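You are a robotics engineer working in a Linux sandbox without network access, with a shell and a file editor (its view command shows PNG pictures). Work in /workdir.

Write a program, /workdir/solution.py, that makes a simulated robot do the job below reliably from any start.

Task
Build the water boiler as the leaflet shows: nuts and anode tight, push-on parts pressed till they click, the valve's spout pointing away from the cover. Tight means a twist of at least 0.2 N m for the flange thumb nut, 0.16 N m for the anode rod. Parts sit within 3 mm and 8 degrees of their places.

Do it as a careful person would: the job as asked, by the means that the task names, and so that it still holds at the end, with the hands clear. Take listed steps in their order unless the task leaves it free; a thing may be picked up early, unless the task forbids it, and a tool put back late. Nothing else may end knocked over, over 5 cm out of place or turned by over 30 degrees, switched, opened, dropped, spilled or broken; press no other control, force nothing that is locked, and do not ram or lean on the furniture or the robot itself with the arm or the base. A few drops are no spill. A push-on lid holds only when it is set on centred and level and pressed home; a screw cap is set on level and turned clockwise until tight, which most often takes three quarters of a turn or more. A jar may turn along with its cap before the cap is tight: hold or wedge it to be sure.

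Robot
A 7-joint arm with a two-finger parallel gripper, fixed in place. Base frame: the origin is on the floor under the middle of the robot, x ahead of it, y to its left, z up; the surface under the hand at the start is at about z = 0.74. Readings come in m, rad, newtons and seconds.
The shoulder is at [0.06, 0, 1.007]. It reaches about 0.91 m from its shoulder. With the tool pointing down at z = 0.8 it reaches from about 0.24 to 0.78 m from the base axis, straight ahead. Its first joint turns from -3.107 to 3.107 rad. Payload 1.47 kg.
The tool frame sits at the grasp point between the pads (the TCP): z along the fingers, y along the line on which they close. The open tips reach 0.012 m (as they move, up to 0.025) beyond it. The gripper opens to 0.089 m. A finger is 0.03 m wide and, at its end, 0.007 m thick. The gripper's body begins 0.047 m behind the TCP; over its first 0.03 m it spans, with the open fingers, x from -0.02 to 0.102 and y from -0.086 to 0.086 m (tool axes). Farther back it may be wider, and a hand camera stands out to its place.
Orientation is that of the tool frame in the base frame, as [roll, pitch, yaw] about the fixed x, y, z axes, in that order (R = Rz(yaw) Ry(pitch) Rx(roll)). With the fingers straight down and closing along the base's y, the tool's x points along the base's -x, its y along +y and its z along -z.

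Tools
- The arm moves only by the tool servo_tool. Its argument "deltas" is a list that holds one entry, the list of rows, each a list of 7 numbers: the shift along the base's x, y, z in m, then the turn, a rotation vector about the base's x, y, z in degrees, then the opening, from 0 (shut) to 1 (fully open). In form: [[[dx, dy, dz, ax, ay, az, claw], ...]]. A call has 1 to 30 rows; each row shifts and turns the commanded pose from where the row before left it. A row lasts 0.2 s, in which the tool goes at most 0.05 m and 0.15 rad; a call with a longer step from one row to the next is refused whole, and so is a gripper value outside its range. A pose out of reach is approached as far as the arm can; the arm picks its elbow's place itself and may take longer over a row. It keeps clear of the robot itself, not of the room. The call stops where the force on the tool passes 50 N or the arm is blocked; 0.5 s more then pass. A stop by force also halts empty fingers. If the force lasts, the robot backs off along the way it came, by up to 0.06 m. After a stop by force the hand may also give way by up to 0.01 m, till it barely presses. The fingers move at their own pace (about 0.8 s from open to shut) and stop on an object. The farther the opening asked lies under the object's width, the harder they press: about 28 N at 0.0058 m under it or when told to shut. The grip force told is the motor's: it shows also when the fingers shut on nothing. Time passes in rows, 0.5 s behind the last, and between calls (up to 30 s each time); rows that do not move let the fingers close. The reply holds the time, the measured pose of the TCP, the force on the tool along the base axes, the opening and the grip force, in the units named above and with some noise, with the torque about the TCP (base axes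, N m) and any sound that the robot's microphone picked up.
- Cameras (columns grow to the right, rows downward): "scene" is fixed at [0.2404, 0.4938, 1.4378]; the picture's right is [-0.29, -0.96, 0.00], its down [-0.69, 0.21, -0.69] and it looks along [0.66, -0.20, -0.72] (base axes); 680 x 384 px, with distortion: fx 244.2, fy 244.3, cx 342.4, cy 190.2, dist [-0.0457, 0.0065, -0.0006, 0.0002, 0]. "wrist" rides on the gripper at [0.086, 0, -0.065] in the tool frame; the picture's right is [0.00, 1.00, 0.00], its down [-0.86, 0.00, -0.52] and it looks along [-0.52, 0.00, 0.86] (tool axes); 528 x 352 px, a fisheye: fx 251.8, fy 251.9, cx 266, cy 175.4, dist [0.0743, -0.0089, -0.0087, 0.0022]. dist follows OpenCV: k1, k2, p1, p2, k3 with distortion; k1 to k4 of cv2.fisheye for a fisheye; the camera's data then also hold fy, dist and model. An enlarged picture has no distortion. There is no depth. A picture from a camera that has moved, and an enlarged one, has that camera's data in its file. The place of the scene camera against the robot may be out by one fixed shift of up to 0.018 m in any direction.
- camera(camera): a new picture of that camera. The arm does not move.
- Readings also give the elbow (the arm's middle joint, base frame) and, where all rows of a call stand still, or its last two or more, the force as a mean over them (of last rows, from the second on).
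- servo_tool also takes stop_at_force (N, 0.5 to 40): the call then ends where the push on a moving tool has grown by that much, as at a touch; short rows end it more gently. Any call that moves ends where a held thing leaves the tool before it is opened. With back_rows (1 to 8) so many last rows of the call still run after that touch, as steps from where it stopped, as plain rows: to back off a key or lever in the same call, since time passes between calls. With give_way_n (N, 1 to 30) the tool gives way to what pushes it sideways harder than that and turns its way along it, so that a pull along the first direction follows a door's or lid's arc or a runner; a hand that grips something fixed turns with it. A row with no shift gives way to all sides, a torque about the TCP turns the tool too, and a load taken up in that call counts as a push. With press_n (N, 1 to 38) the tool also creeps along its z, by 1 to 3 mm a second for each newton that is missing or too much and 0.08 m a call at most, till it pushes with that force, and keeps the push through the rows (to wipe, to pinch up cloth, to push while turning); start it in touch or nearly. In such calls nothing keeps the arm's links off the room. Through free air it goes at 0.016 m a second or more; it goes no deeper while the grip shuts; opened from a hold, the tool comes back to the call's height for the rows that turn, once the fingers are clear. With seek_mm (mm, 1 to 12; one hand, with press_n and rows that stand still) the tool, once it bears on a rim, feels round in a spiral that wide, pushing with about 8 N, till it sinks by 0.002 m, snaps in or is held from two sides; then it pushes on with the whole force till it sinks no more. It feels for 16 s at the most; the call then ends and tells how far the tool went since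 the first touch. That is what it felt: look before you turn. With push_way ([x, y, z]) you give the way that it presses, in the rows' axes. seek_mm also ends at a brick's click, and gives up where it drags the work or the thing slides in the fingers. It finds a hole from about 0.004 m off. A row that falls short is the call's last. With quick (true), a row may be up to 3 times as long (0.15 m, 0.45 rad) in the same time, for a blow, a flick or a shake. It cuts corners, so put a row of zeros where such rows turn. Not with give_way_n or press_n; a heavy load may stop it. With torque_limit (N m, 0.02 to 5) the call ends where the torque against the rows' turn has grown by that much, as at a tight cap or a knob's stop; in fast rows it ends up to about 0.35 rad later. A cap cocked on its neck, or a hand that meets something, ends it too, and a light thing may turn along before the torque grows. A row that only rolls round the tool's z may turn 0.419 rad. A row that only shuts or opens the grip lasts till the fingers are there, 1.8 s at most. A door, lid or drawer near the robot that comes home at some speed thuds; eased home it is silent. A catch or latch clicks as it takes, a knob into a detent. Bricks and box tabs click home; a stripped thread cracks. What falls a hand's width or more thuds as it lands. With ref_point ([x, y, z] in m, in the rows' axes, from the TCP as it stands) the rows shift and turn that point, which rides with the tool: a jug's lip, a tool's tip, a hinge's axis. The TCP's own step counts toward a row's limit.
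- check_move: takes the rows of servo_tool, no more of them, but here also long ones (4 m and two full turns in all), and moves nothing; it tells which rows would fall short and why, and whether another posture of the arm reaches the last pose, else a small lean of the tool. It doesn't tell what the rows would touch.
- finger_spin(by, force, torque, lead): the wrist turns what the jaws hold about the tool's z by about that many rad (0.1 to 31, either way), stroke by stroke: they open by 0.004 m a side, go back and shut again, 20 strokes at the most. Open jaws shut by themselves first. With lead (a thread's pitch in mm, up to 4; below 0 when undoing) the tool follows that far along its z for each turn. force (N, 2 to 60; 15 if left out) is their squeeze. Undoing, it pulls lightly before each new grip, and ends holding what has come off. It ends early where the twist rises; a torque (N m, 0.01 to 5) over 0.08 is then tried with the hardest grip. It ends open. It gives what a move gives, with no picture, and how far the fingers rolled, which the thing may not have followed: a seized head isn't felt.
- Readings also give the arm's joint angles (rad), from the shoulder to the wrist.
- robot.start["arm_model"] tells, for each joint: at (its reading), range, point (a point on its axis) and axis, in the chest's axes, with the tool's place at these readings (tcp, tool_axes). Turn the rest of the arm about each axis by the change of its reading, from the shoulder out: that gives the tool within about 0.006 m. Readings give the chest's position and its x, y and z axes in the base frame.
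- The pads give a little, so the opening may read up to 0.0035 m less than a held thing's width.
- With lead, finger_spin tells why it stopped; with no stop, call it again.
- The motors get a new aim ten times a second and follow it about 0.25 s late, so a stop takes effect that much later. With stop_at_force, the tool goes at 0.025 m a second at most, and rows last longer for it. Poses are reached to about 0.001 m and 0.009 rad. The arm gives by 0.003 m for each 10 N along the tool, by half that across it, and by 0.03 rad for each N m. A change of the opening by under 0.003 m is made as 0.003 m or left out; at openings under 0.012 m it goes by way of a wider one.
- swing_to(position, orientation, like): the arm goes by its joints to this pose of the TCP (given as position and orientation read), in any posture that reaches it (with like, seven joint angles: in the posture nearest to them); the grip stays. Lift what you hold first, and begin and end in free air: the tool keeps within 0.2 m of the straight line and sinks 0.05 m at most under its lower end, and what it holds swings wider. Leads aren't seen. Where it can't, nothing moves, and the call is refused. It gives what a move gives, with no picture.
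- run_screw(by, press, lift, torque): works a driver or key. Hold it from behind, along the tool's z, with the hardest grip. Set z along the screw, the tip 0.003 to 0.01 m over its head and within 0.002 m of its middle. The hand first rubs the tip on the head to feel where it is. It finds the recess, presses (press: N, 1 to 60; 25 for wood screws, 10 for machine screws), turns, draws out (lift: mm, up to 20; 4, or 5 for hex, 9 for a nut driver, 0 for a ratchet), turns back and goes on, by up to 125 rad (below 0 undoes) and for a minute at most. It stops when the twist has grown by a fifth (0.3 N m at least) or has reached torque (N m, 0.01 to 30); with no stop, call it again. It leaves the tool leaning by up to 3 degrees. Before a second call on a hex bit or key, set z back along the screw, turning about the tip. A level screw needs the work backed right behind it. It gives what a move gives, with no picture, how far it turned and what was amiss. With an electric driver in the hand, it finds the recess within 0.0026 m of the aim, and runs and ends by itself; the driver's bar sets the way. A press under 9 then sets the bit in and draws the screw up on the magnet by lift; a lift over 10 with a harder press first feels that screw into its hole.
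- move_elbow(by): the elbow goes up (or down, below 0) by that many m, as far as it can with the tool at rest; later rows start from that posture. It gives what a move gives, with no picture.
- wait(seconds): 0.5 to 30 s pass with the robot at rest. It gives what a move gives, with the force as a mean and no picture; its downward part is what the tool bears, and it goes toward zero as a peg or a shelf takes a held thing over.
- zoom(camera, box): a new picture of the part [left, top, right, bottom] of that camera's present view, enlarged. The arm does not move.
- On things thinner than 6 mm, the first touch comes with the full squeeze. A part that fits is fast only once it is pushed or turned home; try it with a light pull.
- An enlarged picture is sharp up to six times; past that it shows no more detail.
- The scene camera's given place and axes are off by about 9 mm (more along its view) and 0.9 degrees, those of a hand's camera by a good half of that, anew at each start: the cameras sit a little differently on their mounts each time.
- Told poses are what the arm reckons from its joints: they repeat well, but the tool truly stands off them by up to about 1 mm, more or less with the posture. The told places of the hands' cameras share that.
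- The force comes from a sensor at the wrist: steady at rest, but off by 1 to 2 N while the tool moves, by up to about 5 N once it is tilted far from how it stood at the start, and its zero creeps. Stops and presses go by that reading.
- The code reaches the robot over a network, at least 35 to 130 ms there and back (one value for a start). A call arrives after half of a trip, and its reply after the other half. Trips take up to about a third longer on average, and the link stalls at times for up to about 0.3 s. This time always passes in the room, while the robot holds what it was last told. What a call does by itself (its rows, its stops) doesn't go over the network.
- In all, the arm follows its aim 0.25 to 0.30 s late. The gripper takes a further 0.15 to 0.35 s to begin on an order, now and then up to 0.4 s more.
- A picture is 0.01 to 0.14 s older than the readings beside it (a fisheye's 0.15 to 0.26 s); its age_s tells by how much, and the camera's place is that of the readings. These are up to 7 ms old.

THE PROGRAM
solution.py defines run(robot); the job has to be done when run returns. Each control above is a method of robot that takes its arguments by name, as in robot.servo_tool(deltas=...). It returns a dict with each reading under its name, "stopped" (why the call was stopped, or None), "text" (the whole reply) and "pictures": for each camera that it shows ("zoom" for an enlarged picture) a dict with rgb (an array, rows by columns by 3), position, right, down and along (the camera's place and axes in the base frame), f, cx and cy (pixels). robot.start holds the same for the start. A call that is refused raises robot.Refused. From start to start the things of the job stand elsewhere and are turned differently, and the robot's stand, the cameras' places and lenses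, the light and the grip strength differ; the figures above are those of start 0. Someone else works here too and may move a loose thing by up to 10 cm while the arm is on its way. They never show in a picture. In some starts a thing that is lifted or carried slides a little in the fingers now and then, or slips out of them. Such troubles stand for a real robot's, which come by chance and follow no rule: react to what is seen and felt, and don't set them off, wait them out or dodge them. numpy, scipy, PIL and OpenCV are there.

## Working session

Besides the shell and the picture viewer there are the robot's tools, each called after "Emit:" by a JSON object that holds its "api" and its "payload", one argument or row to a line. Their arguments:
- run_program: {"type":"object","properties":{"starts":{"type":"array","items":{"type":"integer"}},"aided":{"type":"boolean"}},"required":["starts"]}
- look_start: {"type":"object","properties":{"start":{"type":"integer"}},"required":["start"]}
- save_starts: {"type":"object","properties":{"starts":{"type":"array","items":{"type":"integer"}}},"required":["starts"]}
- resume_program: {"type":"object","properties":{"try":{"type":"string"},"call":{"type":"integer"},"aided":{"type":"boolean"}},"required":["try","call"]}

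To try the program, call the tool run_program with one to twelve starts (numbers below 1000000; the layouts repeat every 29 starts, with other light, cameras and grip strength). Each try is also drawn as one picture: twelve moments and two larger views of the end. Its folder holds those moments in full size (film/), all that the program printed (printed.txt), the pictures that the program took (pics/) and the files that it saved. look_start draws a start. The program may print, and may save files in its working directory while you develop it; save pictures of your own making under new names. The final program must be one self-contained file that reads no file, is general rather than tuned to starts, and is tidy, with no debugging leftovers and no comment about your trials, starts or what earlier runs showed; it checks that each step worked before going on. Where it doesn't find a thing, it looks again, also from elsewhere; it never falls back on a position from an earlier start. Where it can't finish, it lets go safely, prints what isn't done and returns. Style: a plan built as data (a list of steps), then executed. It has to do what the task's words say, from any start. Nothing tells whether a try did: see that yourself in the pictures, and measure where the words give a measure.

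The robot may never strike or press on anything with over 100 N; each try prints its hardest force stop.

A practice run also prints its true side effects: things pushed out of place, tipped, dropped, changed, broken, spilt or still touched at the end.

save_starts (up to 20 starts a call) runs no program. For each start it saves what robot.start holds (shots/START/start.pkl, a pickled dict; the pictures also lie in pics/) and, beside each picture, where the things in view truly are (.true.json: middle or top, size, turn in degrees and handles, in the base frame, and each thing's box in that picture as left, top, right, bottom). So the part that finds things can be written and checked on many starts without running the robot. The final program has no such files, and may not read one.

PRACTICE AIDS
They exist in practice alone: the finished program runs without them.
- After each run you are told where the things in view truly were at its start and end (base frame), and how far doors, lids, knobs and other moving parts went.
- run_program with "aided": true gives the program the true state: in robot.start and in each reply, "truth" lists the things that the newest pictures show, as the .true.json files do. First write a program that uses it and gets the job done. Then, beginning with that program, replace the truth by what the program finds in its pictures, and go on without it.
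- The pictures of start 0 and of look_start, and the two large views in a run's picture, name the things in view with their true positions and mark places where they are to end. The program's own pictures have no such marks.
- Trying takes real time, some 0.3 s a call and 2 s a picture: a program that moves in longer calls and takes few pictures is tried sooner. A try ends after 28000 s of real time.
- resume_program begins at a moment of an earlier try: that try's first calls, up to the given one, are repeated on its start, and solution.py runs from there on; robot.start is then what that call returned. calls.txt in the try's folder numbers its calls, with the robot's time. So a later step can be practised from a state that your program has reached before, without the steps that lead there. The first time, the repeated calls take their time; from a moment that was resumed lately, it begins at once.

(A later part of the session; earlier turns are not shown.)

```bash
cd /workdir && cat src/30_fit.py src/40_arm.py
```

```text
# ---------------------------------------------------------------- pictures and shape fitting

class Picture:
    """An enlarged (pinhole) picture of the wrist camera, with the hand as it stood."""

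    def __init__(self, data, told_mount, mount, width, tint=(0, 0, 0)):
        self.rgb = np.asarray(data["rgb"], np.uint8)
        self.f, self.centre = data["f"], np.array([data["cx"], data["cy"]])
        self.tool = camera_pose(data) @ inverse(told_mount)
        self.width, self.tint = width, np.float32(tint)
        self.smooth = np.log(cv2.GaussianBlur(np.float32(self.rgb), (0, 0), 0.7) + 25)
        self.remount(mount)

    def remount(self, mount):
        self.camera = self.tool @ mount
        self.eye = self.camera[:3, 3]

    def project(self, points):
        p = (np.asarray(points) - self.eye) @ self.camera[:3, :3]
        return p[..., :2] / np.maximum(p[..., 2:], 1e-3) * self.f + self.centre

    def rays(self, pixels):
        flat = (np.asarray(pixels, float) - self.centre) / self.f
        return unit(np.concatenate([flat, np.ones_like(flat[..., :1])], -1) @ self.camera[:3, :3].T)

    def on_plane(self, pixels, z):
        rays = self.rays(pixels)
        return self.eye + rays * ((z - self.eye[2]) / np.minimum(rays[..., 2:], -1e-3))

    def holds(self, pixels, margin=2):
        size = np.array(self.rgb.shape[1::-1])
        return ((pixels > margin) & (pixels < size - 1 - margin)).all(-1)

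    @property
    def tones(self):
        """Each pixel's brightness, yellowness and redness; the last two count from the table's tint."""
        red, green, blue = cv2.split(np.log(cv2.GaussianBlur(np.float32(self.rgb), (0, 0), 0.8) + 12))
        return np.dstack([green, green - blue, red - green]) - self.tint

    def likeness(self):
        """For each colour, a half-size picture of how like it the pixels are, from 0 to 255."""
        tones, odds = self.tones[::2, ::2].copy(), {}
        for colour, numbers in COLOURS.items():
            spread = np.zeros((3, 3))
            spread[np.tril_indices(3)] = numbers[3:]
            off = cv2.transform(tones, np.linalg.inv(spread) @ np.c_[np.eye(3), -np.array(numbers[:3])])
            odds[colour] = (1 + np.einsum("ijk,ijk->ij", off, off) / 6) ** -2.25 / np.float32(np.linalg.det(spread) ** 0.5)
        best = functools.reduce(np.maximum, odds.values())
        dark_spot = cv2.morphologyEx(tones[..., 0], cv2.MORPH_BLACKHAT, cv2.getStructuringElement(cv2.MORPH_ELLIPSE, (13, 13)))
        odds["hole"] = np.maximum(odds["hole"], best * np.clip(2.5 * dark_spot - 0.5, 0, 1))
        odds["brass"] = np.maximum(odds["brass"], 0.4 * odds["white"])  # glare bleaches brass
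        return {colour: np.uint8(255 * odd / best) for colour, odd in odds.items()}

    def pixel_size(self, point):
        return max((point - self.eye) @ self.camera[:3, 2], 0.03) / self.f

    def sees(self, points, others=()):
        """Which points lie in the picture and are hidden neither by the hand nor by the others."""
        far, rays = norm(points - self.eye), unit(points - self.eye)
        seen = self.holds(self.project(points))
        for shape, pose in [(hand_at(self.width).shape, self.tool), *others]:
            seen[seen] = shape.cast(pose, self.eye, rays[seen])[0] > far[seen]
        return seen


def colour_match(pictures, shape, pose, others=()):
    """How well the pictures show the shape's colours where it is in view, from 0 to 1."""
    values = {}
    for picture in pictures:
        pixels = picture.project(apply(pose, shape.skin))
        pixels = np.random.default_rng(0).uniform(pixels.min(0), pixels.max(0), (900, 2))
        rays = picture.rays(pixels)
        far, which = shape.cast(pose, picture.eye, rays)
        seen = which >= 0
        seen[seen] = picture.sees(picture.eye + rays[seen] * far[seen, None], others)
        for k, (column, row) in zip(which[seen], np.rint(pixels[seen] / 2).astype(int)):
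            colour = shape.solids[k].colour
            values.setdefault(colour, []).append(picture.likeness[colour][row, column] / 255)
    groups = [group for colour, group in values.items() if colour != "hole"]
    return np.average([np.mean(g) for g in groups], weights=[len(g) ** 0.5 for g in groups]) if groups else 0.0


def trust_from(share, colour):
    """How sure a find is, from the share of its borders that is borne out and from its colour match."""
    return share * np.sqrt(min(1, colour / 0.6))


def camera_pose(data):
    axes = np.column_stack([data["right"], data["down"], data["along"]])
    return pose_of(data["position"], Rotation.from_matrix(axes).as_matrix())


def sample(image, pixels):
    pixels = np.asarray(pixels, np.float32)
    return cv2.remap(image, pixels[..., 0], pixels[..., 1], cv2.INTER_LINEAR, borderMode=cv2.BORDER_REPLICATE)


class Outline:
    """The visible edges of a posed shape in one picture, and the contrast found across them."""

    STEP = 0.5

    def __init__(self, picture, shape, pose, span, others=(), count=500):
        self.gap = max(3 * picture.pixel_size(apply(pose, shape.middle)), shape.reach / 60)
        edges = shape.edges(pose, picture.eye, self.gap)
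        self.index = np.flatnonzero(picture.sees(edges[:, :3] + 0.12 * MM * edges[:, 6:], [(shape, pose), *others]))
        self.index = self.index[::len(self.index) // count + 1]
        edges = edges[self.index]
        self.points, self.pixels = edges[:, :3], picture.project(edges[:, :3])
        along = unit(picture.project(edges[:, :3] + 0.1 * MM * edges[:, 3:6]) - self.pixels)
        self.across = along[:, ::-1] * [1, -1]
        self.offsets = np.arange(-span, span + self.STEP / 2, self.STEP)
        self.contrast = np.zeros((len(edges), len(self.offsets)))
        self.border = np.zeros(len(edges), bool)
        local = (self.points - picture.eye) @ picture.camera[:3, :3]
        slope = np.c_[self.across, -(self.across * local[:, :2]).sum(1) / local[:, 2]] * picture.f / local[:, 2:]
        self.slope = slope @ picture.camera[:3, :3].T
        if not len(edges):
            return
        steps = np.r_[self.offsets[0] - self.STEP, self.offsets, self.offsets[-1] + self.STEP]
        line = self.pixels[:, None] + steps[:, None] * self.across[:, None]
        profile = sum(sample(picture.smooth, line + k * along[:, None]) for k in (-1.3, 0, 1.3)) / 3
        self.contrast = norm(profile[:, 2:] - profile[:, :-2]) * picture.holds(line[:, 1:-1], 1)
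        colours = np.array([s.colour for s in shape.solids] + ["table"])
        sides = [colours[shape.cast(pose, picture.eye, picture.rays(self.pixels + k * self.across))[1]] for k in (-1.5, 1.5)]
        self.border = sides[0] != sides[1]
        self.weight = np.where(self.border, 1.0, 0.3)

    def motion(self, frame):
        """Pixels that each edge moves across itself per shift along and turn about the frame's axes."""
        return np.c_[self.slope @ frame[:3, :3], np.cross(self.points - frame[:3, 3], self.slope) @ frame[:3, :3]]

    def strength(self):
        return self.contrast ** 2 / (self.contrast ** 2 + 0.06 ** 2)

    def nearest(self, spread):
        """Offset and strength of the best edge near each point."""
        c = self.contrast
        peak = (c[:, 1:-1] >= c[:, :-2]) & (c[:, 1:-1] > c[:, 2:])
        worth = peak * np.sqrt(c[:, 1:-1]) * np.exp(-0.5 * (self.offsets[1:-1] / spread) ** 2)
        rows, best = np.arange(len(c)), worth.argmax(1) + 1
        before, top, after = c[rows, best - 1], c[rows, best], c[rows, best + 1]
        fine = np.clip(0.5 * (after - before) / np.maximum(2 * top - before - after, 1e-6), -0.5, 0.5)
        return self.offsets[best] + fine * self.STEP, self.strength()[rows, best] * (worth.max(1) > 0)


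def moved(pose, frame, step):
    """The pose after a shift along and a turn about the axes of frame."""
    return frame @ shift(*step[:3]) @ turn(*step[3:]) @ inverse(frame) @ pose


def fit_shape(pictures, shape, pose, play, axes=None, others=(), pivot=None):
    """Moves a pose till the shape's edges lie on the edges in the pictures.

    play holds how far the pose may be out: three shifts in mm and three turns in degrees, along and
    about axes. Returns the pose and the share of the shape's borders that the pictures bear out.
    """
    play = np.array(play, float) * np.repeat([MM, DEG], 3)
    pivot = shape.middle if pivot is None else pivot
    chance = np.random.default_rng(0)
    total = np.zeros(6)

    def outlines(span):
        frame = pose_of(apply(pose, pivot), None if axes is None else axes[:3, :3])
        found = [Outline(p, shape, pose, span, others) for p in pictures]
        return frame, [o for o in found if len(o.points) > 3]

    frame, found = outlines(1)
    if not found:
        return pose, 0.0
    blur = max(np.sqrt(np.mean((o.motion(frame) * play) ** 2, 0).sum()) for o in found)
    share = 1.0
    while blur * share > 1.0:
        frame, found = outlines(min(np.ceil(2.2 * blur * share), 60))
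        steps = chance.uniform(-1.6, 1.6, (700, 6)) * play * share
        steps[0] = 0
        worth = -0.004 * (((total + steps) / (play + 1e-9)) ** 2).sum(1) * sum(o.weight.sum() for o in found)
        for o in found:
            wide = max(1.0, 0.22 * blur * share) / o.STEP
            strength = ndimage.maximum_filter1d(np.sqrt(o.strength() * np.minimum(o.contrast / 0.2, 1)), int(wide) | 1, 1)
            strength = ndimage.gaussian_filter1d(strength, wide / 2, 1, mode="constant")
            columns = np.clip((steps @ o.motion(frame).T - o.offsets[0]) / o.STEP + 0.5, 0, len(o.offsets) - 1).astype(int)
            worth += strength[np.arange(len(o.points)), columns] @ o.weight
        step = steps[worth.argmax()]
        pose, total, share = moved(pose, frame, step), total + step, share * 0.5
    for spread in (2.5, 1.8, 1.3, 1.0):
        frame, found = outlines(5)
        normal, pull = np.eye(6), -total / (play + 1e-12)
        for o in found:
            offset, strength = o.nearest(spread)
            weight = o.weight * strength / (1 + (offset / spread) ** 2) ** 2
            motion = o.motion(frame) * play
            normal += motion.T @ (motion * weight[:, None])
            pull += motion.T @ (offset * weight)
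        step = np.linalg.solve(normal, pull) * play
        pose, total = moved(pose, frame, step), total + step
    borne = [((np.abs(o.nearest(1.0)[0]) < 1.5) * o.nearest(1.0)[1])[o.border] for o in outlines(4)[1]]
    borne = np.concatenate([np.zeros(3), *borne])
    return pose, float(borne.mean())


def fit_mount(pictures, shape, pose, told_mount):
    """The camera's true place on the hand, and the shape's pose, from pictures taken all round it."""
    play = np.r_[[8 * MM] * 3, [DEG] * 3, 20 * MM, 20 * MM, 3 * MM, 0.05 * DEG, 0.05 * DEG, 5 * DEG]
    first, guess = pose, np.zeros(12)

    def unpack(values):
        step = values * play
        return moved(told_mount, told_mount, step[:6]), moved(first, first, step[6:])

    def misses(values, sightings):
        mount, pose = unpack(values)
        for picture in pictures:
            picture.remount(mount)
        return np.concatenate([values, *[trust * (picture.project(apply(pose, points)) - pixels).ravel()
                                         for picture, points, pixels, trust in sightings]])

    for slack in (1.4, 0.35, 0.07):
        sightings = []
        for picture in pictures:
            seen, trust = fit_shape([picture], shape, pose, slack * np.array([8, 8, 6, 0.7, 0.7, 1.5]))
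            outline = Outline(picture, shape, seen, 1, count=40)
            sightings.append((picture, apply(inverse(seen), outline.points), outline.pixels, trust ** 2))
        guess = least_squares(misses, guess, loss="soft_l1", args=(sightings,)).x
        misses(guess, sightings)
        mount, pose = unpack(guess)
    return mount, pose, np.median([sighting[3] for sighting in sightings]) ** 0.5


# ---------------------------------------------------------------- the arm

FULL_OPENING = 0.0887
MAST = np.array([-0.11, 0.17])
WRIST = np.array([0, 0, -0.247])
STILL = np.zeros(6)
GIVE = np.array([0.2, 0.2, 0.45]) * MM   # how far the arm yields to a newton


def hand_down(yaw, lean=0.0):
    """The tool pointing down with its camera toward yaw; lean swings the fingers to the camera's side."""
    return turn(z=yaw) @ turn(x=np.pi) @ turn(y=lean)


class Kinematics:
    """The arm's joints, kept with the elbow up and with little twist in the upper arm and forearm."""

    TWIST = np.array([0, 0, 1, 0, 0.25, 0, 0])

    def __init__(self, start):
        model, chest = start["arm_model"], np.array(start["chest position"])
        self.reading, self.limits = np.array(model["at"]), np.array(model["range"])
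        self.points, self.axes = np.array(model["point"]) + chest, unit(model["axis"])
        self.tool = pose_of(np.array(model["tcp"]) + chest, Rotation.from_matrix(np.array(model["tool_axes"]).T).as_matrix())
        self.shoulder = self.points[0]
        self.limits[3, 1] += 0.08   # the elbow needs less to spare where it folds
        self.limits[0, 1] = 1.9     # beyond this the shoulder meets the mast

    def forward(self, joints):
        """The tool's pose, and a point and the axis of each joint."""
        turns = Rotation.from_rotvec(self.axes * (joints - self.reading)[:, None]).as_matrix()
        rotation, offset, points, axes = np.eye(3), np.zeros(3), np.empty((7, 3)), np.empty((7, 3))
        for k in range(7):
            points[k], axes[k] = rotation @ self.points[k] + offset, rotation @ self.axes[k]
            rotation = rotation @ turns[k]
            offset = points[k] - rotation @ self.points[k]
        return pose_of(offset, rotation) @ self.tool, points, axes

    def solve(self, pose, spare=0.12):
        """Joint angles that reach the pose with so many radians to spare, or None."""
        behind = apply(pose, WRIST) - self.shoulder
        if not 0.1 + spare / 3 < norm(behind) < 0.74:
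            return None
        joints = np.array([heading(behind), 0.1, 0, 1.5, 0, 1.3, 0])
        joints[6] = heading(self.forward(joints)[0][:3, :3].T @ pose[:3, 0])
        for _ in range(25):
            reached, points, axes = self.forward(joints)
            miss = np.r_[pose[:3, 3] - reached[:3, 3], 0.3 * turn_between(reached, pose)]
            if norm(miss) < 2e-4:
                break
            left, gains, right = np.linalg.svd(np.vstack([np.cross(axes, reached[:3, 3] - points).T, 0.3 * axes.T]))
            step, idle = right[:6].T @ (left.T @ miss * gains / (gains ** 2 + 1e-4)), right[6]
            step -= 0.6 * idle * (idle @ (self.TWIST * (joints + step))) / (idle @ (self.TWIST * idle) + 0.02)
            joints += step * min(1, 0.5 / np.abs(step).max())
        else:
            return None
        joints[6] = wrap(joints[6])
        room = np.r_[joints - self.limits[:, 0], self.limits[:, 1] - joints, joints[3] - 0.47, joints[5] + 1.32,
                     3 * (norm(points[3, :2] - MAST) - 0.07)]
        return joints if room.min() > spare else None

    def overreach(self, pose):
        """The level shift that brings a pose well within the length of the arm."""
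        behind = apply(pose, WRIST) - self.shoulder
        length = np.hypot(behind @ pose[:3, 2], norm(np.cross(behind, pose[:3, 2])) - 0.076)
        return -1.2 * max(length - 0.641, 0) * level(heading(behind))

    def forearm(self, joints):
        """Points on the wrist's housing and the forearm, but for those by the shoulder, which the robot minds itself."""
        _, points, axes = self.forward(joints)
        back = axes[4] * np.sign(axes[4] @ (points[3] - points[4]))
        ways = (0.045 * axes[5], -0.045 * axes[5], *np.outer(np.arange(5), 0.06 * back))
        skin = np.vstack([ball(points[4] + way, 0.05) for way in ways])
        return skin[norm(skin[:, :2] - self.shoulder[:2]) > 0.11]


class Arm:
    """The robot's controls, with a record of where the tool is and where it is aimed."""

    def __init__(self, robot):
        self.robot, self.kinematics = robot, Kinematics(robot.start)
        self.lens = robot.start["pictures"]["wrist"]
        self.heard, self.tint, self.free_force = "", np.zeros(3), np.zeros(3)
        self.note(robot.start)
        self.aim, self.doubt = self.pose, 1.0
        self.opening = min(self.width, FULL_OPENING)
        self.told_mount = self.mount = inverse(self.pose) @ camera_pose(self.lens)

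    def note(self, reply):
        self.reply, self.stopped = reply, reply["stopped"]
        self.pose = pose_of(reply["position"], Rotation.from_euler("xyz", reply["orientation"]).as_matrix())
        self.joints, self.width = np.array(reply["joint angles"]), reply["gripper_width"]
        self.force, self.torque = np.array(reply["force"]), np.array(reply["wrist_torque"])
        self.heard += reply["text"]

    def call(self, control, **arguments):
        try:
            self.note(getattr(self.robot, control)(**arguments))
        except self.robot.Refused as refusal:
            raise Trouble(f"{control} was refused ({refusal})") from refusal

    def lose_aim(self):
        """After a touch the robot has set its own aim; take the reading till free moves tell better."""
        self.aim, self.doubt = self.pose, 4.0

    def rows(self, rows, **options):
        claw = float(np.clip(self.opening / FULL_OPENING, 0, 1))
        self.call("servo_tool", deltas=[[[*map(float, row), claw] for row in rows]], **options)

    def move(self, *poses, step=0.025, rest=1, free=True, **options):
        """Moves the tool straight through the poses; returns False if it did not get there."""
        rows, goal = [], poses[-1]
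        for last, pose in zip([self.aim, *poses], poses):
            way, rotation = pose[:3, 3] - last[:3, 3], turn_between(last, pose)
            count = int(max(1, np.ceil(norm(way) / step), np.ceil(norm(rotation) / 0.14)))
            rows += [np.r_[way, rotation / DEG] / count] * count
        rows += [STILL] * rest
        for first in range(0, len(rows), 30):
            gripped = self.reply["finger_force"] > 1.5
            self.rows(rows[first:first + 30], **options)
            if self.stopped or "out of reach" in self.reply["text"] or gripped and self.reply["finger_force"] < 0.8:
                break
        if self.stopped or norm(self.pose[:3, 3] - goal[:3, 3]) > 4 * MM or norm(turn_between(self.pose, goal)) > 3 * DEG:
            self.lose_aim()
            return False
        self.aim = goal
        if free and self.doubt:
            share = self.doubt / (self.doubt + 1)
            self.aim = pose_of(goal[:3, 3] + share * (self.pose[:3, 3] - goal[:3, 3]),
                               (turn(*share * turn_between(goal, self.pose)) @ goal)[:3, :3])
            self.doubt = share
        return True

    def nudge(self, way):
        """Shifts the aim of a tool that bears on something."""
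        self.rows([np.r_[way, 0, 0, 0], STILL, STILL])

    def weigh(self):
        """Comes to rest in free air and takes the force there as the zero for what follows."""
        self.rows([STILL, STILL])
        self.free_force = self.force

    @property
    def push(self):
        return self.force - self.free_force

    def relax(self):
        """Gives way till the tool hardly pushes on anything."""
        for _ in range(5):
            if norm(self.push * [1, 1, 0.5]) > 3:
                self.nudge(self.push * GIVE)
        self.lose_aim()

    def swing(self, goal, joints):
        """Goes by the joints to the goal; returns False if that was refused or stopped."""
        angles = Rotation.from_matrix(goal[:3, :3]).as_euler("xyz")
        try:
            self.call("swing_to", position=goal[:3, 3].tolist(), orientation=angles.tolist(), like=joints.tolist())
        except Trouble:
            return False
        self.aim, self.doubt = goal, 0.0
        if self.stopped or norm(self.pose[:3, 3] - goal[:3, 3]) > 3 * MM:
            self.lose_aim()
        return not self.stopped

    def raise_elbow(self):
        """Near the robot the elbow sinks aside as the hand turns, till it would meet the body."""
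        for _ in range(3):
            if self.joints[1] < -0.2 and abs(self.joints[2]) > 0.3:
                self.call("move_elbow", by=0.2)

    def fingers(self, opening):
        self.opening = float(np.clip(opening, 0, FULL_OPENING))
        self.rows([STILL])

    def look(self, points):
        """An enlarged picture of the wrist camera that holds these points."""
        local = apply(inverse(self.pose @ self.mount), points)
        local[:, 2] = np.maximum(local[:, 2], 0.01)
        lens = self.lens
        matrix = np.array([[lens["f"], 0, lens["cx"]], [0, lens["fy"], lens["cy"]], [0, 0, 1]])
        pixels = cv2.fisheye.projectPoints(local[None], np.zeros(3), np.zeros(3), matrix, np.array(lens["dist"], float))[0][0]
        size = np.array(lens["rgb"].shape[1::-1])
        half = np.minimum(np.maximum(np.ptp(pixels, axis=0) / 2, 45), size / 2)
        centre = np.clip((pixels.min(0) + pixels.max(0)) / 2, half, size - half)
        return self.enlarge([*(centre - half), *(centre + half)])

    def enlarge(self, box):
        reply = self.robot.zoom(camera="wrist", box=[float(side) for side in box])
        self.heard += reply["text"]
        return Picture(reply["pictures"]["zoom"], self.told_mount, self.mount, self.width, self.tint)


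def ball(centre, radius, ways=unit([w for w in itertools.product((-1, 0, 1), repeat=3) if any(w)])):
    """Points that stand for a ball."""
    return centre + radius * ways
```

```bash
cd /workdir && cat src/70_plan.py src/75_pilot.py
```

```text
# ---------------------------------------------------------------- the plan

@dataclass(frozen=True)
class Step:
    """A part and its place on the tank. Heights are those of the part's foot over the tank's, in mm."""
    part: str
    place: tuple
    entry: float      # where the part first meets what takes it
    captive: float    # from where on it cannot fall off any more
    loose: float      # how far it slides without being fastened
    home: float       # where it ends
    fastening: str = "lay"
    torque: float = 0.0   # N m
    pitch: float = 0.0    # mm
    turns: int = 24       # how many turns about its axis are as good as each other

    def pose(self, height, yaw=0.0):
        return at(*self.place, height) @ turn(z=yaw)

    @property
    def has_spout(self):
        return self.turns == 1

    def has_entered(self, height):
        return height < self.loose + min(5, (self.entry - self.loose) / 2)


PLAN = [
    Step("gasket", FLANGE, 106, 103, 100, 100),
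    Step("element", FLANGE, 113, 66, 43, 43, turns=4),
    *[Step("bush", stud, 144, 137, 116, 116) for stud in STUDS],
    *[Step("nut", stud, 144, 139, 135, 128, "screw", torque=0.3, pitch=1.25) for stud in STUDS],
    Step("anode", ANODE_BOSS, 107, 75, 44, 33.5, "screw", torque=0.25, pitch=1.75),
    Step("thermostat", FLANGE, 137.5, 90, 54.5, 53.5, "click"),
    Step("anode cap", ANODE_BOSS, 122.5, 112, 101, 100, "click"),
    Step("cover", FLANGE, 191, 108, 101, 100, "click", turns=4),
    Step("lamp", LAMP_HOLDER, 110, 105, 101, 100.5, "click"),
    Step("knob", FLANGE, 191, 185, 181, 180, "click"),
    Step("blue collar", COLD_PIPE, 134, 127, 100, 100),
    Step("red collar", HOT_PIPE, 134, 127, 100, 100),
    Step("pipe cap", HOT_PIPE, 134, 126, 116.5, 115.5, "click"),
    Step("valve", COLD_PIPE, 134, 124, 119, 114, "click", turns=1),
]
HOVER = 22   # mm over the entry, where a part and its place are measured

# The solids that a part is held by, if not its first one.
HANDLES = {"element": [1, 2], "anode": [1], "thermostat": [1], "cover": [1], "lamp": [0, 1], "valve": [0, 1]}
# Height and opening at which the finger tips press on parts that have something standing in their middle.
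PRESS_SPOTS = {"thermostat": (0.105, 0.015), "cover": (0.078, 0.02)}
EITHER_WAY_UP = {"gasket", "bush", "blue collar", "red collar"}


def head_of(kind):
    """The topmost solid that a part is held by."""
    return SHAPES[kind].solids[HANDLES.get(kind, [0])[-1]]


# ---------------------------------------------------------------- choosing a grasp

APPROACH, RELEASE_GAP = 0.06, 0.009
PAD_SPOTS = np.array(list(itertools.product((0, 4, -4, 8, -8, 11, -11, 14, -14), (*np.arange(-10.5, 8), 9, 11, 14)))) * MM


@dataclass
class Grasp:
    cost: float
    grip: np.ndarray     # the part's pose in the tool frame
    target: np.ndarray   # where the part is let go
    width: float
    opening: float


def pinches(kind, pose):
    """The ways to pinch a part: the line of closing, the width, and points that the pads may bear on, 1 mm apart."""
    shape, axis = SHAPES[kind], pose[:3, 2]
    across = unit(np.cross(UP, axis)) if abs(axis[2]) < 0.99 else pose[:3, 0]
    ring = np.array([np.cos(a) * across + np.sin(a) * np.cross(axis, across) for a in np.arange(36) * 10 * DEG])
    if kind == "element" and abs(axis[2]) < 0.6:
        plate = shape.solids[0]
        edge = max((level(k * np.pi / 2) for k in range(4)), key=lambda way: way @ pose[2, :3])
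        line = apply(pose @ plate.place, np.outer(plate.half[0] - np.arange(25) * MM, edge))
        yield from ((side * axis, 2 * plate.half[2], line) for side in (-1, 1))
    for solid in (shape.solids[k] for k in HANDLES.get(kind, [0])):
        line = apply(pose, np.outer(np.arange(solid.low + MM / 2, solid.high, MM), UP))
        yield from ((way, 2 * solid.radius, line) for way in ring if abs(way[2]) < 0.51)
        for low, high in {(solid.low, solid.high), (0.0, 2 * shape.middle[2])}:
            if abs(axis[2]) < 0.3 and high - low < 0.07:
                radius = 0.9 * (solid.radius if low else min(s.radius for s in shape.solids[:2]))
                for skew in (0, 10, -10, 20, -20) if kind == "lamp" and not low else (0,):
                    way = apply(turn(z=skew * DEG), axis)
                    width = np.ptp(apply(pose, shape.skin) @ way) if skew else high - low
                    yield from ((side * way, width, apply(pose, (low + high) / 2 * UP) + radius * ring) for side in (-1, 1))


class GraspPlanner:
    """Finds a grasp with which the hand can both take a thing and let it go at one of the targets."""

    def __init__(self, arm, relief, thing, targets, slant=(-50, 60), headroom=APPROACH):
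        """slant holds the least and most lean of the tool at a target, in degrees; below zero the camera is on
        the low side. headroom is the height from which the tool has to come straight down there."""
        self.arm, self.relief, self.thing, self.targets = arm, relief, thing, targets
        self.slant, self.headroom = np.array(slant) * DEG, max(headroom, APPROACH)
        self.strains = {}

    def strain(self, tool, headroom):
        """A cost for the arm's posture at a pose that it comes to from straight above."""
        key = (headroom, *np.rint(tool[:3, 3] / 0.01), *np.rint(tool[:3, 1:3].ravel() * 20))
        if key not in self.strains:
            solve, self.strains[key] = self.arm.kinematics.solve, np.inf
            low = solve(tool)
            if low is not None and self.relief.room(self.arm.kinematics.forearm(low), 16).min(initial=1) > 0.01:
                high = solve(shift(z=headroom) @ tool)
                if high is not None and np.abs(high - low).max() < 1.2:
                    self.strains[key] = (1.5 * (solve(shift(z=max(TABLE_Z + 0.19 - tool[2, 3], 0)) @ tool) is None)
                                         + 0.05 * low[6] ** 2 + Kinematics.TWIST @ low ** 2
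                                         + 2 * max(0.9 - low[3], low[3] - 2.7, abs(low[6]) - 2.6, -0.5 - low[5], 0)
                                         + 8 * max(low[0] - 1.55, 0))
        return self.strains[key]

    def cost_at(self, part, grip, opening, headroom=APPROACH):
        tool = part @ inverse(grip)
        cost = self.relief.crowding(tool, opening)
        if np.isfinite(cost):
            eye = apply(tool, self.arm.mount[:3, 3]) + 0.05 * UP
            cost += self.strain(tool, headroom) + self.relief.hides(apply(tool, 0.02 * UP), eye)
        return cost

    def best_target(self, grip, width):
        """The lowest cost of letting go with a grip, and the target that has it."""
        costs = [self.cost_at(target, grip, width + RELEASE_GAP, self.headroom) + 0.002 * k for k, target in enumerate(self.targets)]
        return min(costs), self.targets[np.argmin(costs)]

    def attitudes(self):
        """The tool's turns that are worth trying, each with a first cost."""
        for closing, width, bearing in pinches(self.thing.kind, self.thing.pose):
            down = unit(closing * closing[2] - UP)
            for lean in np.r_[-60:61:10, -15:16:10] * DEG:
                tool = pose_of(bearing.mean(0), np.column_stack([np.cross(closing, down), closing, down])) @ turn(y=lean)
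                there = self.targets[0] @ inverse(self.thing.pose) @ tool
                slant = np.arctan2(there[2, 0], -there[2, 2])
                if self.slant[0] - DEG < slant < self.slant[1] + DEG and abs(there[2, 1]) < 0.55:
                    endwise = abs(closing @ self.thing.pose[:3, 2])
                    missed = sum(norm(turn_between(miss, tool)) < 30 * DEG for miss in self.thing.misses)
                    cost = lean ** 2 + 2.5 * abs(slant) + 6 * closing[2] ** 2 + endwise * (31 - 30 * endwise) + 2 * missed
                    if self.thing.kind == "valve" and tilt(self.thing.pose) < 20 * DEG:
                        cost += 2 * abs(closing @ self.thing.pose[:3, 0])   # the fingers keep well clear of the spout
                    yield cost, tool, width, bearing

    def grips(self, attitude, width, bearing):
        """Grips in one attitude, by where on the pads the part is held, each with a cost; the firmest first."""
        thing, tips = self.thing, np.vstack([hand_at(width).tips, hand_at(width + 0.008).tips])
        origins = np.c_[-PAD_SPOTS[:, 0], np.zeros(len(PAD_SPOTS)), PAD_SPOTS[:, 1] - tip_depth(width)]
        on_pad = apply(inverse(attitude), bearing) - origins[:, None]
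        inset = np.minimum(15 * MM - np.abs(on_pad[..., 0]), tip_depth(width) - on_pad[..., 2])
        firmness = np.clip(inset / (4 * MM), 0, 1).sum(1)
        tips = apply(attitude, tips + origins[:, None])
        shut, wide = thing.shape.distance(thing.pose, tips).reshape(len(tips), 2, -1).min(2).T
        good = (firmness > 1.5) & (shut > -0.6 * MM) & (wide > 1.8 * MM)
        for move in (np.eye(4), self.targets[0] @ inverse(thing.pose)):
            good &= self.relief.room(apply(move, tips), 2).min(1) > 1.8 * MM
        costs = 8 / np.clip(firmness, 0.1, 14) + (PAD_SPOTS[:, 0] / 0.014) ** 2 + 0.1 * np.abs(PAD_SPOTS[:, 1]) / 0.014
        good = [k for k in np.argsort(costs) if good[k]]
        columns = [[k for k in good if PAD_SPOTS[k, 0] == x] for x in set(PAD_SPOTS[good, 0])]
        for k in sorted((k for column in columns for k in column[:7:3]), key=costs.__getitem__):
            yield costs[k], inverse(attitude @ shift(*origins[k])) @ thing.pose

    def spares_part(self, grip, width, opening):
        """Whether the hand meets the part with nothing but its pads, also on its way down to it and up from it."""
        shape, shut, wide = self.thing.shape, hand_at(width), hand_at(opening)
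        lifts = np.array([lift * (grip @ inverse(pose))[:3, 2] for pose in (self.thing.pose, self.targets[0])
                          for lift in np.arange(0, 0.02 + shape.reach, 0.012)])[:, None]
        return (shape.distance(grip, shut.fingers).min() > -0.6 * MM and shape.distance(grip, shut.rest).min() > 4 * MM
                and shape.distance(grip, wide.fingers[::3] + lifts).min() > 1.8 * MM
                and shape.distance(grip, wide.rest[::2] + lifts).min() > 4 * MM)

    def best(self):
        best, found = None, 0
        for first_cost, attitude, width, bearing in sorted(self.attitudes(), key=lambda option: option[0]):
            if best and (first_cost + 0.6 > best.cost or found > 40):
                break
            for grip_cost, grip in self.grips(attitude, width, bearing):
                taking, opening = min((self.cost_at(self.thing.pose, grip, width + gap) + extra, width + gap)
                                      for gap, extra in ((0.016, 0), (0.008, 0.6)))
                cost = first_cost + grip_cost + taking
                if cost >= (best.cost if best else np.inf) or not self.spares_part(grip, width, opening):
                    continue
                leaving, target = self.best_target(grip, width)
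                if np.isfinite(leaving):
                    found += 1
                    if not best or cost + leaving < best.cost:
                        best = Grasp(cost + leaving, grip, target, width, opening)
                    break
        return best


# ---------------------------------------------------------------- moving about and looking

TILE_BOX, TILE_LEAN = [146, 0, 386, 240], 18.5 * DEG
SURVEY = [(0.38, (-50, -14, 22, 58, 94)), (0.6, (100, 75, 50, 25, 0, -25, -50)), (0.76, (-40, -14, 12, 38, 64, 90))]
CALIBRATION_VIEWS = [(-140, 0, 0.24), (-50, 0, 0.22), (0, 25, 0.27), (50, 0, 0.22), (140, 0, 0.24)]
STUDY_VIEWS = [(-135, 42), (-45, 42), (0, 0), (45, 42), (135, 42)]


class Pilot:
    """Takes the hand and what it holds from place to place, clear of the scene, and looks round."""

    def __init__(self, robot):
        self.arm = Arm(robot)
        self.scene = Scene(self.arm.kinematics.shoulder)
        self.held = self.grip = self.span = None   # the part in the fingers, its pose in the tool frame, its width

    def on_table(self, radius, angle):
        return np.r_[self.scene.shoulder[:2], TABLE_Z] + radius * level(angle)

    def polar(self, point):
        way = point[:2] - self.scene.shoulder[:2]
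        return norm(way), heading(way)

    def route(self, goal, joints, bulge, relief):
        """Poses on the way to the goal and their cost. A held part is kept low, and well over the table."""
        arm, hand = self.arm, hand_at(max(self.arm.width, self.arm.opening))
        cargo = apply(self.grip, self.held.shape.skin) if self.held else hand.tips
        body, stride = np.vstack([hand.fingers[::5], hand.rest, cargo]), 0.02 if self.held else 0.035
        rough = np.array([apply(arm.kinematics.forward(q)[0], body[::40]) for q in np.linspace(arm.joints, joints, 9)])
        shares = np.linspace(0, 1, 2 + int(norm(np.diff(rough, axis=0)).sum(0).max() / stride))
        postures = arm.joints + np.outer(shares, joints - arm.joints)
        poses = np.array([arm.aim] + [arm.kinematics.forward(posture)[0] for posture in postures[1:]])
        clouds = [np.vstack([apply(pose, body), arm.kinematics.forearm(q)]) - pose[:3, 3] for pose, q in zip(poses, postures)]
        asides = [bulge * np.sin(np.pi * share) * level(self.polar(pose[:3, 3])[1]) for pose, share in zip(poses, shares)]
        lowest = np.where(bool(self.held) & (shares % 1 > 0), 0, poses[:, 2, 3])
        slopes = np.maximum(np.abs(np.subtract.outer(*[np.arange(len(shares))] * 2)) - 1, 0) * 1.2 * stride
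        for _ in range(3):
            poses[:, :3, 3] += asides
            heights = [max(pose[2, 3] + (0.014 if self.held else 0.025) - relief.room(cloud + pose[:3, 3], 20).min(),
                           TABLE_Z + 0.045 - cloud[:, 2].min()) for pose, cloud in zip(poses, clouds)]
            poses[:, 2, 3] = (np.maximum(heights, lowest) - slopes).max(1)
            asides = np.array([arm.kinematics.overreach(pose) for pose in poses])
            if norm(asides).max() < 0.008:
                break
        else:
            return poses, np.inf
        poses[:, :3, 3] += asides
        places = poses[:, :2, 3]
        risk = (np.maximum(0.15 - self.scene.inland[tuple(cell_of(places).T)], 0)
                + np.maximum(norm(places - self.scene.shoulder[:2]) - 0.6, 0)).mean() if self.held else 0
        return poses, poses[:, 2, 3].mean() + 0.4 * abs(bulge) + risk

    def travel(self, goal):
        """Goes straight up as far as needed, over what is in the way, and straight down to the goal."""
        arm, joints, relief = self.arm, self.arm.kinematics.solve(goal, 0), self.scene.relief(self.held)
        if joints is None:
            raise Trouble("a pose is out of reach")
        poses, cost = min((self.route(goal, joints, bulge, relief) for bulge in (0, -0.1, 0.1, -0.2)), key=lambda route: route[1])
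        if cost > 1.45:
            raise Trouble("no free way was found")
        for leg in ([poses[0]], poses[1:], [goal]):
            if len(leg) > 1 or norm(leg[0] - arm.aim).max() > MM:
                self.glide(*leg, step=0.03 if self.held else 0.045, rest=0)
            if len(leg) > 1:
                arm.raise_elbow()

    def glide(self, *poses, **options):
        """A move through free air, which has to end at its goal with the held part still there."""
        arm = self.arm
        for _ in range(4):
            done = arm.move(*poses, **options)
            self.check_hold()
            if done:
                return
            if arm.stopped and "left the tool" not in arm.stopped:
                break
            arm.raise_elbow()
            poses = poses[np.argmin([norm(pose - arm.pose).sum() for pose in poses]):]
        raise Trouble(f"the arm did not get where it was going ({arm.stopped})")

    def rise(self, height):
        self.glide(shift(z=height) @ self.arm.aim, step=0.015)

    def check_hold(self):
        arm, thing = self.arm, self.held
        if thing and arm.reply["finger_force"] < (0.8 if thing.kind == "gasket" else 6):
            thing.pose = standing_at(*apply(arm.pose @ self.grip, thing.shape.middle)[:2]) @ resting(thing.shape, RESTS[thing.kind][0])
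            thing.trust, self.held = 0.0, None
            raise Trouble(f"the {thing.kind} is not in the fingers")

    def view_from_above(self, point, height=0.36, farthest=0.76, aside=(0, 0, 0)):
        """A picture of the table round a point, or None if the camera cannot get there."""
        arm, relief, (radius, angle) = self.arm, self.scene.relief(), self.polar(point)
        arm.opening = FULL_OPENING
        for outward, yaw in itertools.product((0, 0.07, -0.07, -0.15), (0, 60, -60, 120, -120)):
            eye = self.on_table(np.clip(radius, 0.3, farthest) + outward, angle) + height * UP + aside
            attitude = turn(*swing_onto(-UP, self.on_table(radius, angle) - eye)) @ hand_down(angle + yaw * DEG, TILE_LEAN)
            tool = shift(*eye) @ attitude @ shift(*-arm.mount[:3, 3])
            joints = arm.kinematics.solve(tool)
            if joints is not None and joints[1] > -0.8 and relief.room(apply(tool, hand_at(FULL_OPENING).rest), 20).min() > 0.02:
                self.travel(tool)
                if np.abs(joints - arm.joints).max() > 0.2:
                    arm.swing(tool, joints)
                arm.rows([STILL])
                return arm.enlarge(TILE_BOX)
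        return None

    def sweep(self, turned=0.0, **options):
        """Pictures of all of the table that is in reach."""
        points = [self.on_table(radius, angle * DEG + turned) for radius, angles in SURVEY for angle in angles]
        points = [p for p in points if self.scene.area[tuple(cell_of(ball(p, 0.1)).T)].any()]
        return [picture for picture in (self.view_from_above(p, 0.42, **options) for p in points) if picture]

    def calibrate(self, pictures):
        """Finds the tank roughly, looks at it from all sides and learns from that where the camera sits."""
        arm, scene, view = self.arm, self.scene, TopView(pictures)
        scene.set_table(table_outline(view))
        for thing in (scene.tank, *scene.of_kind("leaflet")):
            guesses = view.guesses(thing, UPRIGHT, scene.area, 3)
            fits = [fit_shape([max(pictures, key=lambda p: p.sees(apply(pose, thing.shape.skin[::9])).sum())],
                              thing.shape, pose, (14, 14, 8, 0, 0, 4)) + (score,) for score, pose in guesses]
            if fits:
                thing.pose = max(fits, key=lambda fit: fit[1] * fit[2])[0]
                thing.pose[2, 3] = TABLE_Z
                view.explain(thing.shape, thing.pose)
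        if scene.tank.pose is None:
            raise Trouble("the tank was not seen")
        centre, relief, views = apply(scene.tank.pose, 0.11 * UP), scene.relief(), []
        for yaw, lean, far in CALIBRATION_VIEWS:
            tool = shift(*centre) @ hand_down(self.polar(centre)[1] + yaw * DEG, lean * DEG) @ shift(*-apply(arm.mount, [0, -0.2 * far, far]))
            if arm.kinematics.solve(tool) is not None and relief.room(apply(tool, hand_at(FULL_OPENING).rest), 30).min() > 0.02:
                self.travel(tool)
                arm.rows([STILL])
                views.append(arm.enlarge([116, 0, 416, 300]))
        mount, pose, trust = fit_mount(views, scene.tank.shape, scene.tank.pose, arm.told_mount) if len(views) > 2 else (None, None, 0)
        if trust < 0.55:
            raise Trouble("the tank could not be measured")
        arm.mount, scene.tank.pose, scene.tank.trust = mount, pose, trust

    def survey(self, turned=0.0):
        """Finds the table and all that stands on it."""
        pictures = self.sweep(turned, farthest=0.6)
        self.arm.tint = self.arm.tint + table_tint(pictures)
        for picture in pictures:
            picture.tint = np.float32(self.arm.tint)
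        self.calibrate(pictures)
        for picture in pictures:
            picture.remount(self.arm.mount)
        self.scene.set_table(table_outline(TopView(pictures)))
        self.scene.search(pictures)
        (element,), (stand,) = self.scene.of_kind("element"), self.scene.of_kind("stand")
        if element.trust and not stand.trust:
            stand.pose, stand.trust = standing_at(*element.pose[:2, 3], yaw=heading(element.pose[:3, 0])), FAIR

    def view_closely(self, thing, yaw, slope):
        """A picture of a thing from about this side and this far from straight above (both in degrees), or None."""
        arm, relief, sights = self.arm, self.scene.relief(), self.scene.relief(thing)
        arm.opening = FULL_OPENING
        for share, turned, far in itertools.product((1, 0.55), (0, 25, -25) if slope else (0, 60, -60, 120, -120), (1, 1.3, 1.7)):
            side = self.polar(thing.middle)[1] + (yaw + turned) * DEG
            eye = thing.middle + far * (0.15 + 2 * thing.shape.reach) * unit(UP + np.tan(share * slope * DEG) * level(side))
            tool = shift(*eye) @ hand_down(side, 0 if slope else TILE_LEAN) @ shift(*-arm.mount[:3, 3])
            joints, hand = arm.kinematics.solve(tool), hand_at(FULL_OPENING)
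            if (joints is not None and relief.room(apply(tool, np.vstack([hand.tips, hand.rest])), 20).min() > 0.025
                    and not sights.hides(thing.middle + 0.5 * thing.shape.reach * UP, eye)):
                self.travel(tool)
                arm.rows([STILL])
                return arm.look(ball(thing.middle, thing.shape.reach + 0.05))
        return None

    def study(self, thing, *seeds):
        """Looks from all sides at where a thing seems to be and works out how it lies; returns whether it is there."""
        scene = self.scene
        pictures = [picture for picture in (self.view_closely(thing, *view) for view in STUDY_VIEWS) if picture]
        thing.trust = 0.0
        if pictures:
            others, relief = scene.solids(thing), Relief(scene.ground, scene.solids(thing))
            pose, trust = find_pose(scene.surprises(pictures, thing), thing.shape, [thing.pose, *seeds], others, relief)
            if thing.kind in EITHER_WAY_UP and pose[:3, 2] @ (UP - level(self.polar(thing.middle)[1]) / 2) < 0:
                pose = end_over_end(thing.shape, pose)
            if trust > FAIR:
                thing.pose, thing.trust, thing.disturbed = pose, trust, False
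        return thing.trust > 0

    def glimpses(self, thing):
        """Lists of pictures that may show a thing: of where it was last seen, of round about, and of all the table."""
        if thing.pose is not None:
            last = thing.middle
            ways = [level(self.polar(last)[1] + angle * DEG) for angle in (45, 135, 225, 315)]
            views = [(last, 0)] + [(last + 0.06 * way, 0.08 * way) for way in ways] + [(last + 0.22 * way, 0) for way in ways]
            yield from ([picture] for picture in (self.view_from_above(point, aside=aside) for point, aside in views) if picture)
        yield self.sweep(12 * DEG)

    def locate(self, thing, patience=None):
        """Finds out, in so many glimpses at most, where a thing is now and how it lies; returns whether it was found."""
        scene, last = self.scene, thing.pose
        scene.mirages = []
        for pictures in itertools.islice(self.glimpses(thing), patience):
            scene.refresh(pictures)
            for _ in range(2 + len(pictures) // 4):
                if not thing.trust and thing.kind in PARTS:
                    scene.suspect(pictures, thing)
                if not thing.trust:
                    break
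                if not thing.is_doubtful or self.study(thing):
                    return True
                scene.mirages.append(thing.middle)
                scene.search(pictures)
        thing.pose, thing.trust = last, 0.0
        return False
```

```bash
cd /workdir && cat ex/devrun.py ex/hook.py ex/r2.py; ls runs keep
```

```text
# ======== dev helpers
import pickle, time, os
_log=open('log.txt','w',buffering=1); _print=print
def print(*a,**k): _print(*a,**k,file=_log)
class Spy:
    "wraps the robot, counts calls, logs"
    def __init__(s, robot, n=0, start=None):
        s.r=robot; s.n=n; s.start=start or robot.start; s.Refused=robot.Refused; s.truth=robot.start.get('truth',[]); s.verbose=False
    def __getattr__(s,name):
        def f(**k):
            try: r=getattr(s.r,name)(**k)
            except s.Refused as e:
                print(f'  [{s.n}] {name} REFUSED {e}'); raise
            s.n+=1
            if 'truth' in r: s.truth=r['truth']
            known=('time','position','orientation','force','wrist_torque','gripper_width','finger_force','joint angles','elbow','joints allow','chest','mean force')
            extra=[l for l in r['text'].split('\n') if not l.startswith(known)]
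            if name not in('zoom','camera','check_move','move_elbow') and (s.verbose or extra or r['stopped']):
                print(f'  [{s.n}] {name}',{a:b for a,b in k.items() if a not in('deltas','like','position','orientation')},'t',r['time'],'p',r['position'],'f',r['force'],'tq',r['wrist_torque'],'w',r['gripper_width'],r['finger_force'],'|',' / '.join(extra),'' if not r['stopped'] or any(r['stopped'] in l for l in extra) else r['stopped'])
            return r
        return f
np.set_printoptions(precision=4,suppress=True,linewidth=200)

# ======== dev hooks
import traceback, sys
REC=[]; TRACE=[]; G={}
def _wrap(cls,name,pre=None,post=None):
    f=getattr(cls,name)
    def g(self,*a,**k):
        if pre: pre(self,*a,**k)
        r=f(self,*a,**k)
        if post: post(self,r,*a,**k)
        return r
    setattr(cls,name,g)
def _n(): return G['R'].n
def _kind(shape): return next((k for k,s in SHAPES.items() if s is shape),'tank' if shape.reach>.15 else 'gasket')
def _lean(a): return round(np.arctan2(a[2,0],-a[2,2])/DEG)
_wrap(Arm,'enlarge',post=lambda s,p,b:setattr(p,'n',_n()))
_fit=fit_shape
def fit_shape(pictures,shape,pose,play,axes=None,others=(),pivot=None):
    out,share=_fit(pictures,shape,pose,play,axes,others,pivot)
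    who=[f.name for f in traceback.extract_stack()[-4:-1]]
    if not {'search','offers','refresh','fit_mount','calibrate','find_pose','appraise'}&set(who):
        p=pictures[0]; w=who[-1] if who[-1]!='measure' else who[-2]
        if w=='fit_held' and play[0]!=2: return out,share
        o=Outline(p,shape,out,1,others,count=1500)
        REC.append(dict(n=p.n,who=w,kind=_kind(shape),pose=pose,out=out,share=share,play=play,width=p.width,tool=p.tool,px=np.float32(o.pixels),border=o.border))
        c=shape.middle if pivot is None else pivot
        print(f'   fit[{p.n}] {w} {_kind(shape)} d',((apply(out,c)-apply(pose,c))/MM).round(1),(turn_between(pose,out)/DEG).round(1),round(share,2))
    return out,share
_fh=fit_held
def fit_held(p,shape,e,others,area):
    out=_fh(p,shape,e,others,area); REC[-1].update(final=out,things=_things(G['B'].scene),built=list(G.get('built',[])))
    if REC[-1]['share']<.7: print('   -> held d',((apply(out,shape.middle)-apply(e,shape.middle))/MM).round(1),(turn_between(e,out)/DEG).round(1))
    return out
def _truth(kind,near):
    l=[t for t in G['R'].truth if TRUE.get(t['name'])==kind]
    if l:
        t=min(l,key=lambda t:norm(np.array(t['centre'])-near)); return f"truth d{((np.array(t['centre'])-near)/MM).round()} tilt {t['tilt']} yaw {t['yaw']} z {[round(z/MM-740) for z in t['foot_top_z']]}"
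    return ''
TRUE={'boiler tank':'tank','flange gasket':'gasket','heating element':'element','insulating bush':'bush','flange thumb nut':'nut','anode cap':'anode cap','terminal cover':'cover','thermostat knob':'knob','red pipe collar':'red collar','blue pipe collar':'blue collar','pipe end cap':'pipe cap','rod thermostat':'thermostat','anode rod':'anode','safety valve':'valve','pilot lens':'lamp'}
def _take(s,t,g):
    a=t.pose@inverse(g.grip); b=g.target@inverse(g.grip)
    print(f' take[{_n()}] {t.kind} at',t.middle.round(3),'tilt',round(tilt(t.pose)/DEG),'lean',_lean(a),_lean(b),'roll',round(a[2,1],2),'cost',round(g.cost,1),'w',round(g.width/MM,1),round(g.opening/MM,1),'grip',(g.grip[:3,3]/MM).round(1),_truth(t.kind,t.middle))
_wrap(Handler,'take',_take,lambda s,r,t,g:print('   held w',s.arm.width,s.arm.reply['finger_force'],'f',s.arm.force,'q',s.arm.joints.round(2)))
_wrap(Handler,'release',lambda s:print(f'   release[{_n()}] foot',((inverse(s.scene.tank.pose)@s.arm.pose@s.grip)[:3,3]/MM).round(1),'tilt',round(tilt(s.arm.pose@s.grip)/DEG,1),'f',s.arm.force,_truth(s.held.kind,apply(s.arm.pose@s.grip,s.held.shape.middle))))
def _note(s,reply):
    B=G.get('B'); TRACE.append((_n(),reply['time'],s.pose,s.joints,s.force,s.width,reply['finger_force']))
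    if B and B.held and (reply['stopped'] or 'heard' in reply['text']): print('      foot',((inverse(B.scene.tank.pose)@s.pose@B.grip)[:3,3]/MM).round(1))
_wrap(Arm,'note',post=lambda s,r,reply:_note(s,reply))
def _dump():
    B=G['B']; pickle.dump(dict(stud=STUD,corners=G.get('corners'),shoulder=B.scene.shoulder,model={k:G['R'].start[k] for k in('arm_model','chest position')},rec=REC,trace=TRACE,mount=B.arm.mount,told=B.arm.told_mount,tint=B.arm.tint,things=[(t.kind,t.pose,t.trust) for t in B.scene.things]),open('rec.pkl','wb'))

_wrap(Builder,'looks_home',post=lambda s,r,step,t:print(f'   LOOKS HOME {step.part} {r}'))
_wrap(Builder,'height_on_place',post=lambda s,r,step,t:np.isfinite(r) and print('   ON PLACE',round(r,1),t.trust))
_wrap(Builder,'spout_error',post=lambda s,r,step,t:print(f'   SPOUT[{_n()}] {r/DEG:.1f}'))
STUD=[]; PICS=[]
def _things(sc): return [(t.kind,t.pose,t.trust) for t in sc.things]
def _fresh_truth(kind):
    if 'truth' not in G['R'].start: return []
    G['R'].camera(camera='wrist'); return [t for t in G['R'].truth if TRUE.get(t['name'])==kind]
_wrap(Scene,'set_table',lambda s,c:G.update(corners=c))
_wrap(Pilot,'view_closely',post=lambda s,p,*a:p and PICS.append((p.n,p.width)))
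def _study0(s,t,*seeds): PICS.clear(); STUD.append(dict(what='study',kind=t.kind,index=s.scene.things.index(t),seeds=[t.pose,*seeds],things=_things(s.scene),built=list(G.get('built',[]))))
def _study1(s,r,t,*seeds):
    tr=_fresh_truth(t.kind); STUD[-1].update(pics=list(PICS),pose=t.pose,trust=t.trust,truth=tr)
    print(f'  STUDY[{_n()}] {t.kind} views {len(PICS)} trust {t.trust:.2f} at',t.middle.round(3),'tilt',round(tilt(t.pose)/DEG),_truth(t.kind,t.middle))
_wrap(Pilot,'study',_study0,_study1)
def _suspect(s,r,P,t):
    STUD.append(dict(what='suspect',kind=t.kind,index=s.things.index(t),things=_things(s),pics=[(p.n,p.width) for p in P],built=list(G.get('built',[])))); print(f'  suspect[{_n()}] {t.kind}',t.middle.round(3) if t.trust else None)
_wrap(Scene,'suspect',post=_suspect)
_wrap(Shape,'joined',lambda s,o,p:G.setdefault('built',[]).append((_kind(o),p)))
def _recover(s):
    e=sys.exc_info()[1]
    if e and not isinstance(e,Trouble): print('CRASH',traceback.format_exc())
_wrap(Handler,'recover',_recover)
_wrap(Arm,'nudge',post=lambda s,r,w:print('      nudge',(w/MM).round(1),'->',s.push.round(1),'z',round(s.pose[2,3]/MM,1)))
def _step(s,step): print(f'=== {step.part} [{_n()}] t',s.arm.reply['time'],'cpu',round(time.process_time()-G['t0'])); _dump()
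_wrap(Builder,'build',_step)
_wrap(Builder,'survey',post=lambda s,r,*a:print('survey',' '.join(f'{t.kind}:{t.trust:.2f}' for t in s.scene.things)))
_wrap(Builder,'__init__',post=lambda s,r,robot:G.update(B=s))
_wrap(Trouble,'__init__',lambda s,m:print(f'TROUBLE[{_n()}]',m,[f.name for f in traceback.extract_stack()[-7:-2]]))
_run=run
def run(robot):
    cv2.setNumThreads(1); G['R']=Spy(robot); G['t0']=time.process_time()
    try: _run(G['R'])
    except Exception: print('CRASH',traceback.format_exc()); _print(traceback.format_exc()[-300:])
    _dump()
PLAN[:]=PLAN[-4:]
keep:
019_start11
019_start12
019_start14
019_start15
019_start16
019_start17
019_start19
019_start20
019_start27
019_start4
019_start8
019_start9
020_start1
020_start2
020_start3
020_start5
022_start12
022_start20
022_start26
022_start9
023_start1
023_start2
023_start21
023_start22
023_start23
023_start25
023_start26
023_start28
023_start3
023_start4
023_start5
023_start6

runs:
002_start1
004_start0
005_start0
006_start0
007_start0
008_start0
009_start0
010_start0
010_start10
010_start21
010_start7
011_start0
012_start0
013_start0
014_start0
015_start1
015_start13
015_start18
015_start19
015_start22
015_start23
015_start24
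015_start25
015_start27
015_start28
015_start4
015_start8
016_start0
016_start13
016_start8
017_start0
017_start10
017_start13
017_start18
017_start24
017_start7
018_start1
018_start2
018_start3
018_start4
018_start5
018_start6
019_start11
019_start12
019_start14
019_start15
019_start16
019_start17
019_start19
019_start20
019_start27
019_start4
019_start8
019_start9
020_start1
020_start2
020_start3
020_start5
021_start3
022_start12
022_start20
022_start26
022_start9
023_start1
023_start2
023_start21
023_start22
023_start23
023_start25
023_start26
023_start28
023_start3
023_start4
023_start5
023_start6
024_start21
025_start2
```

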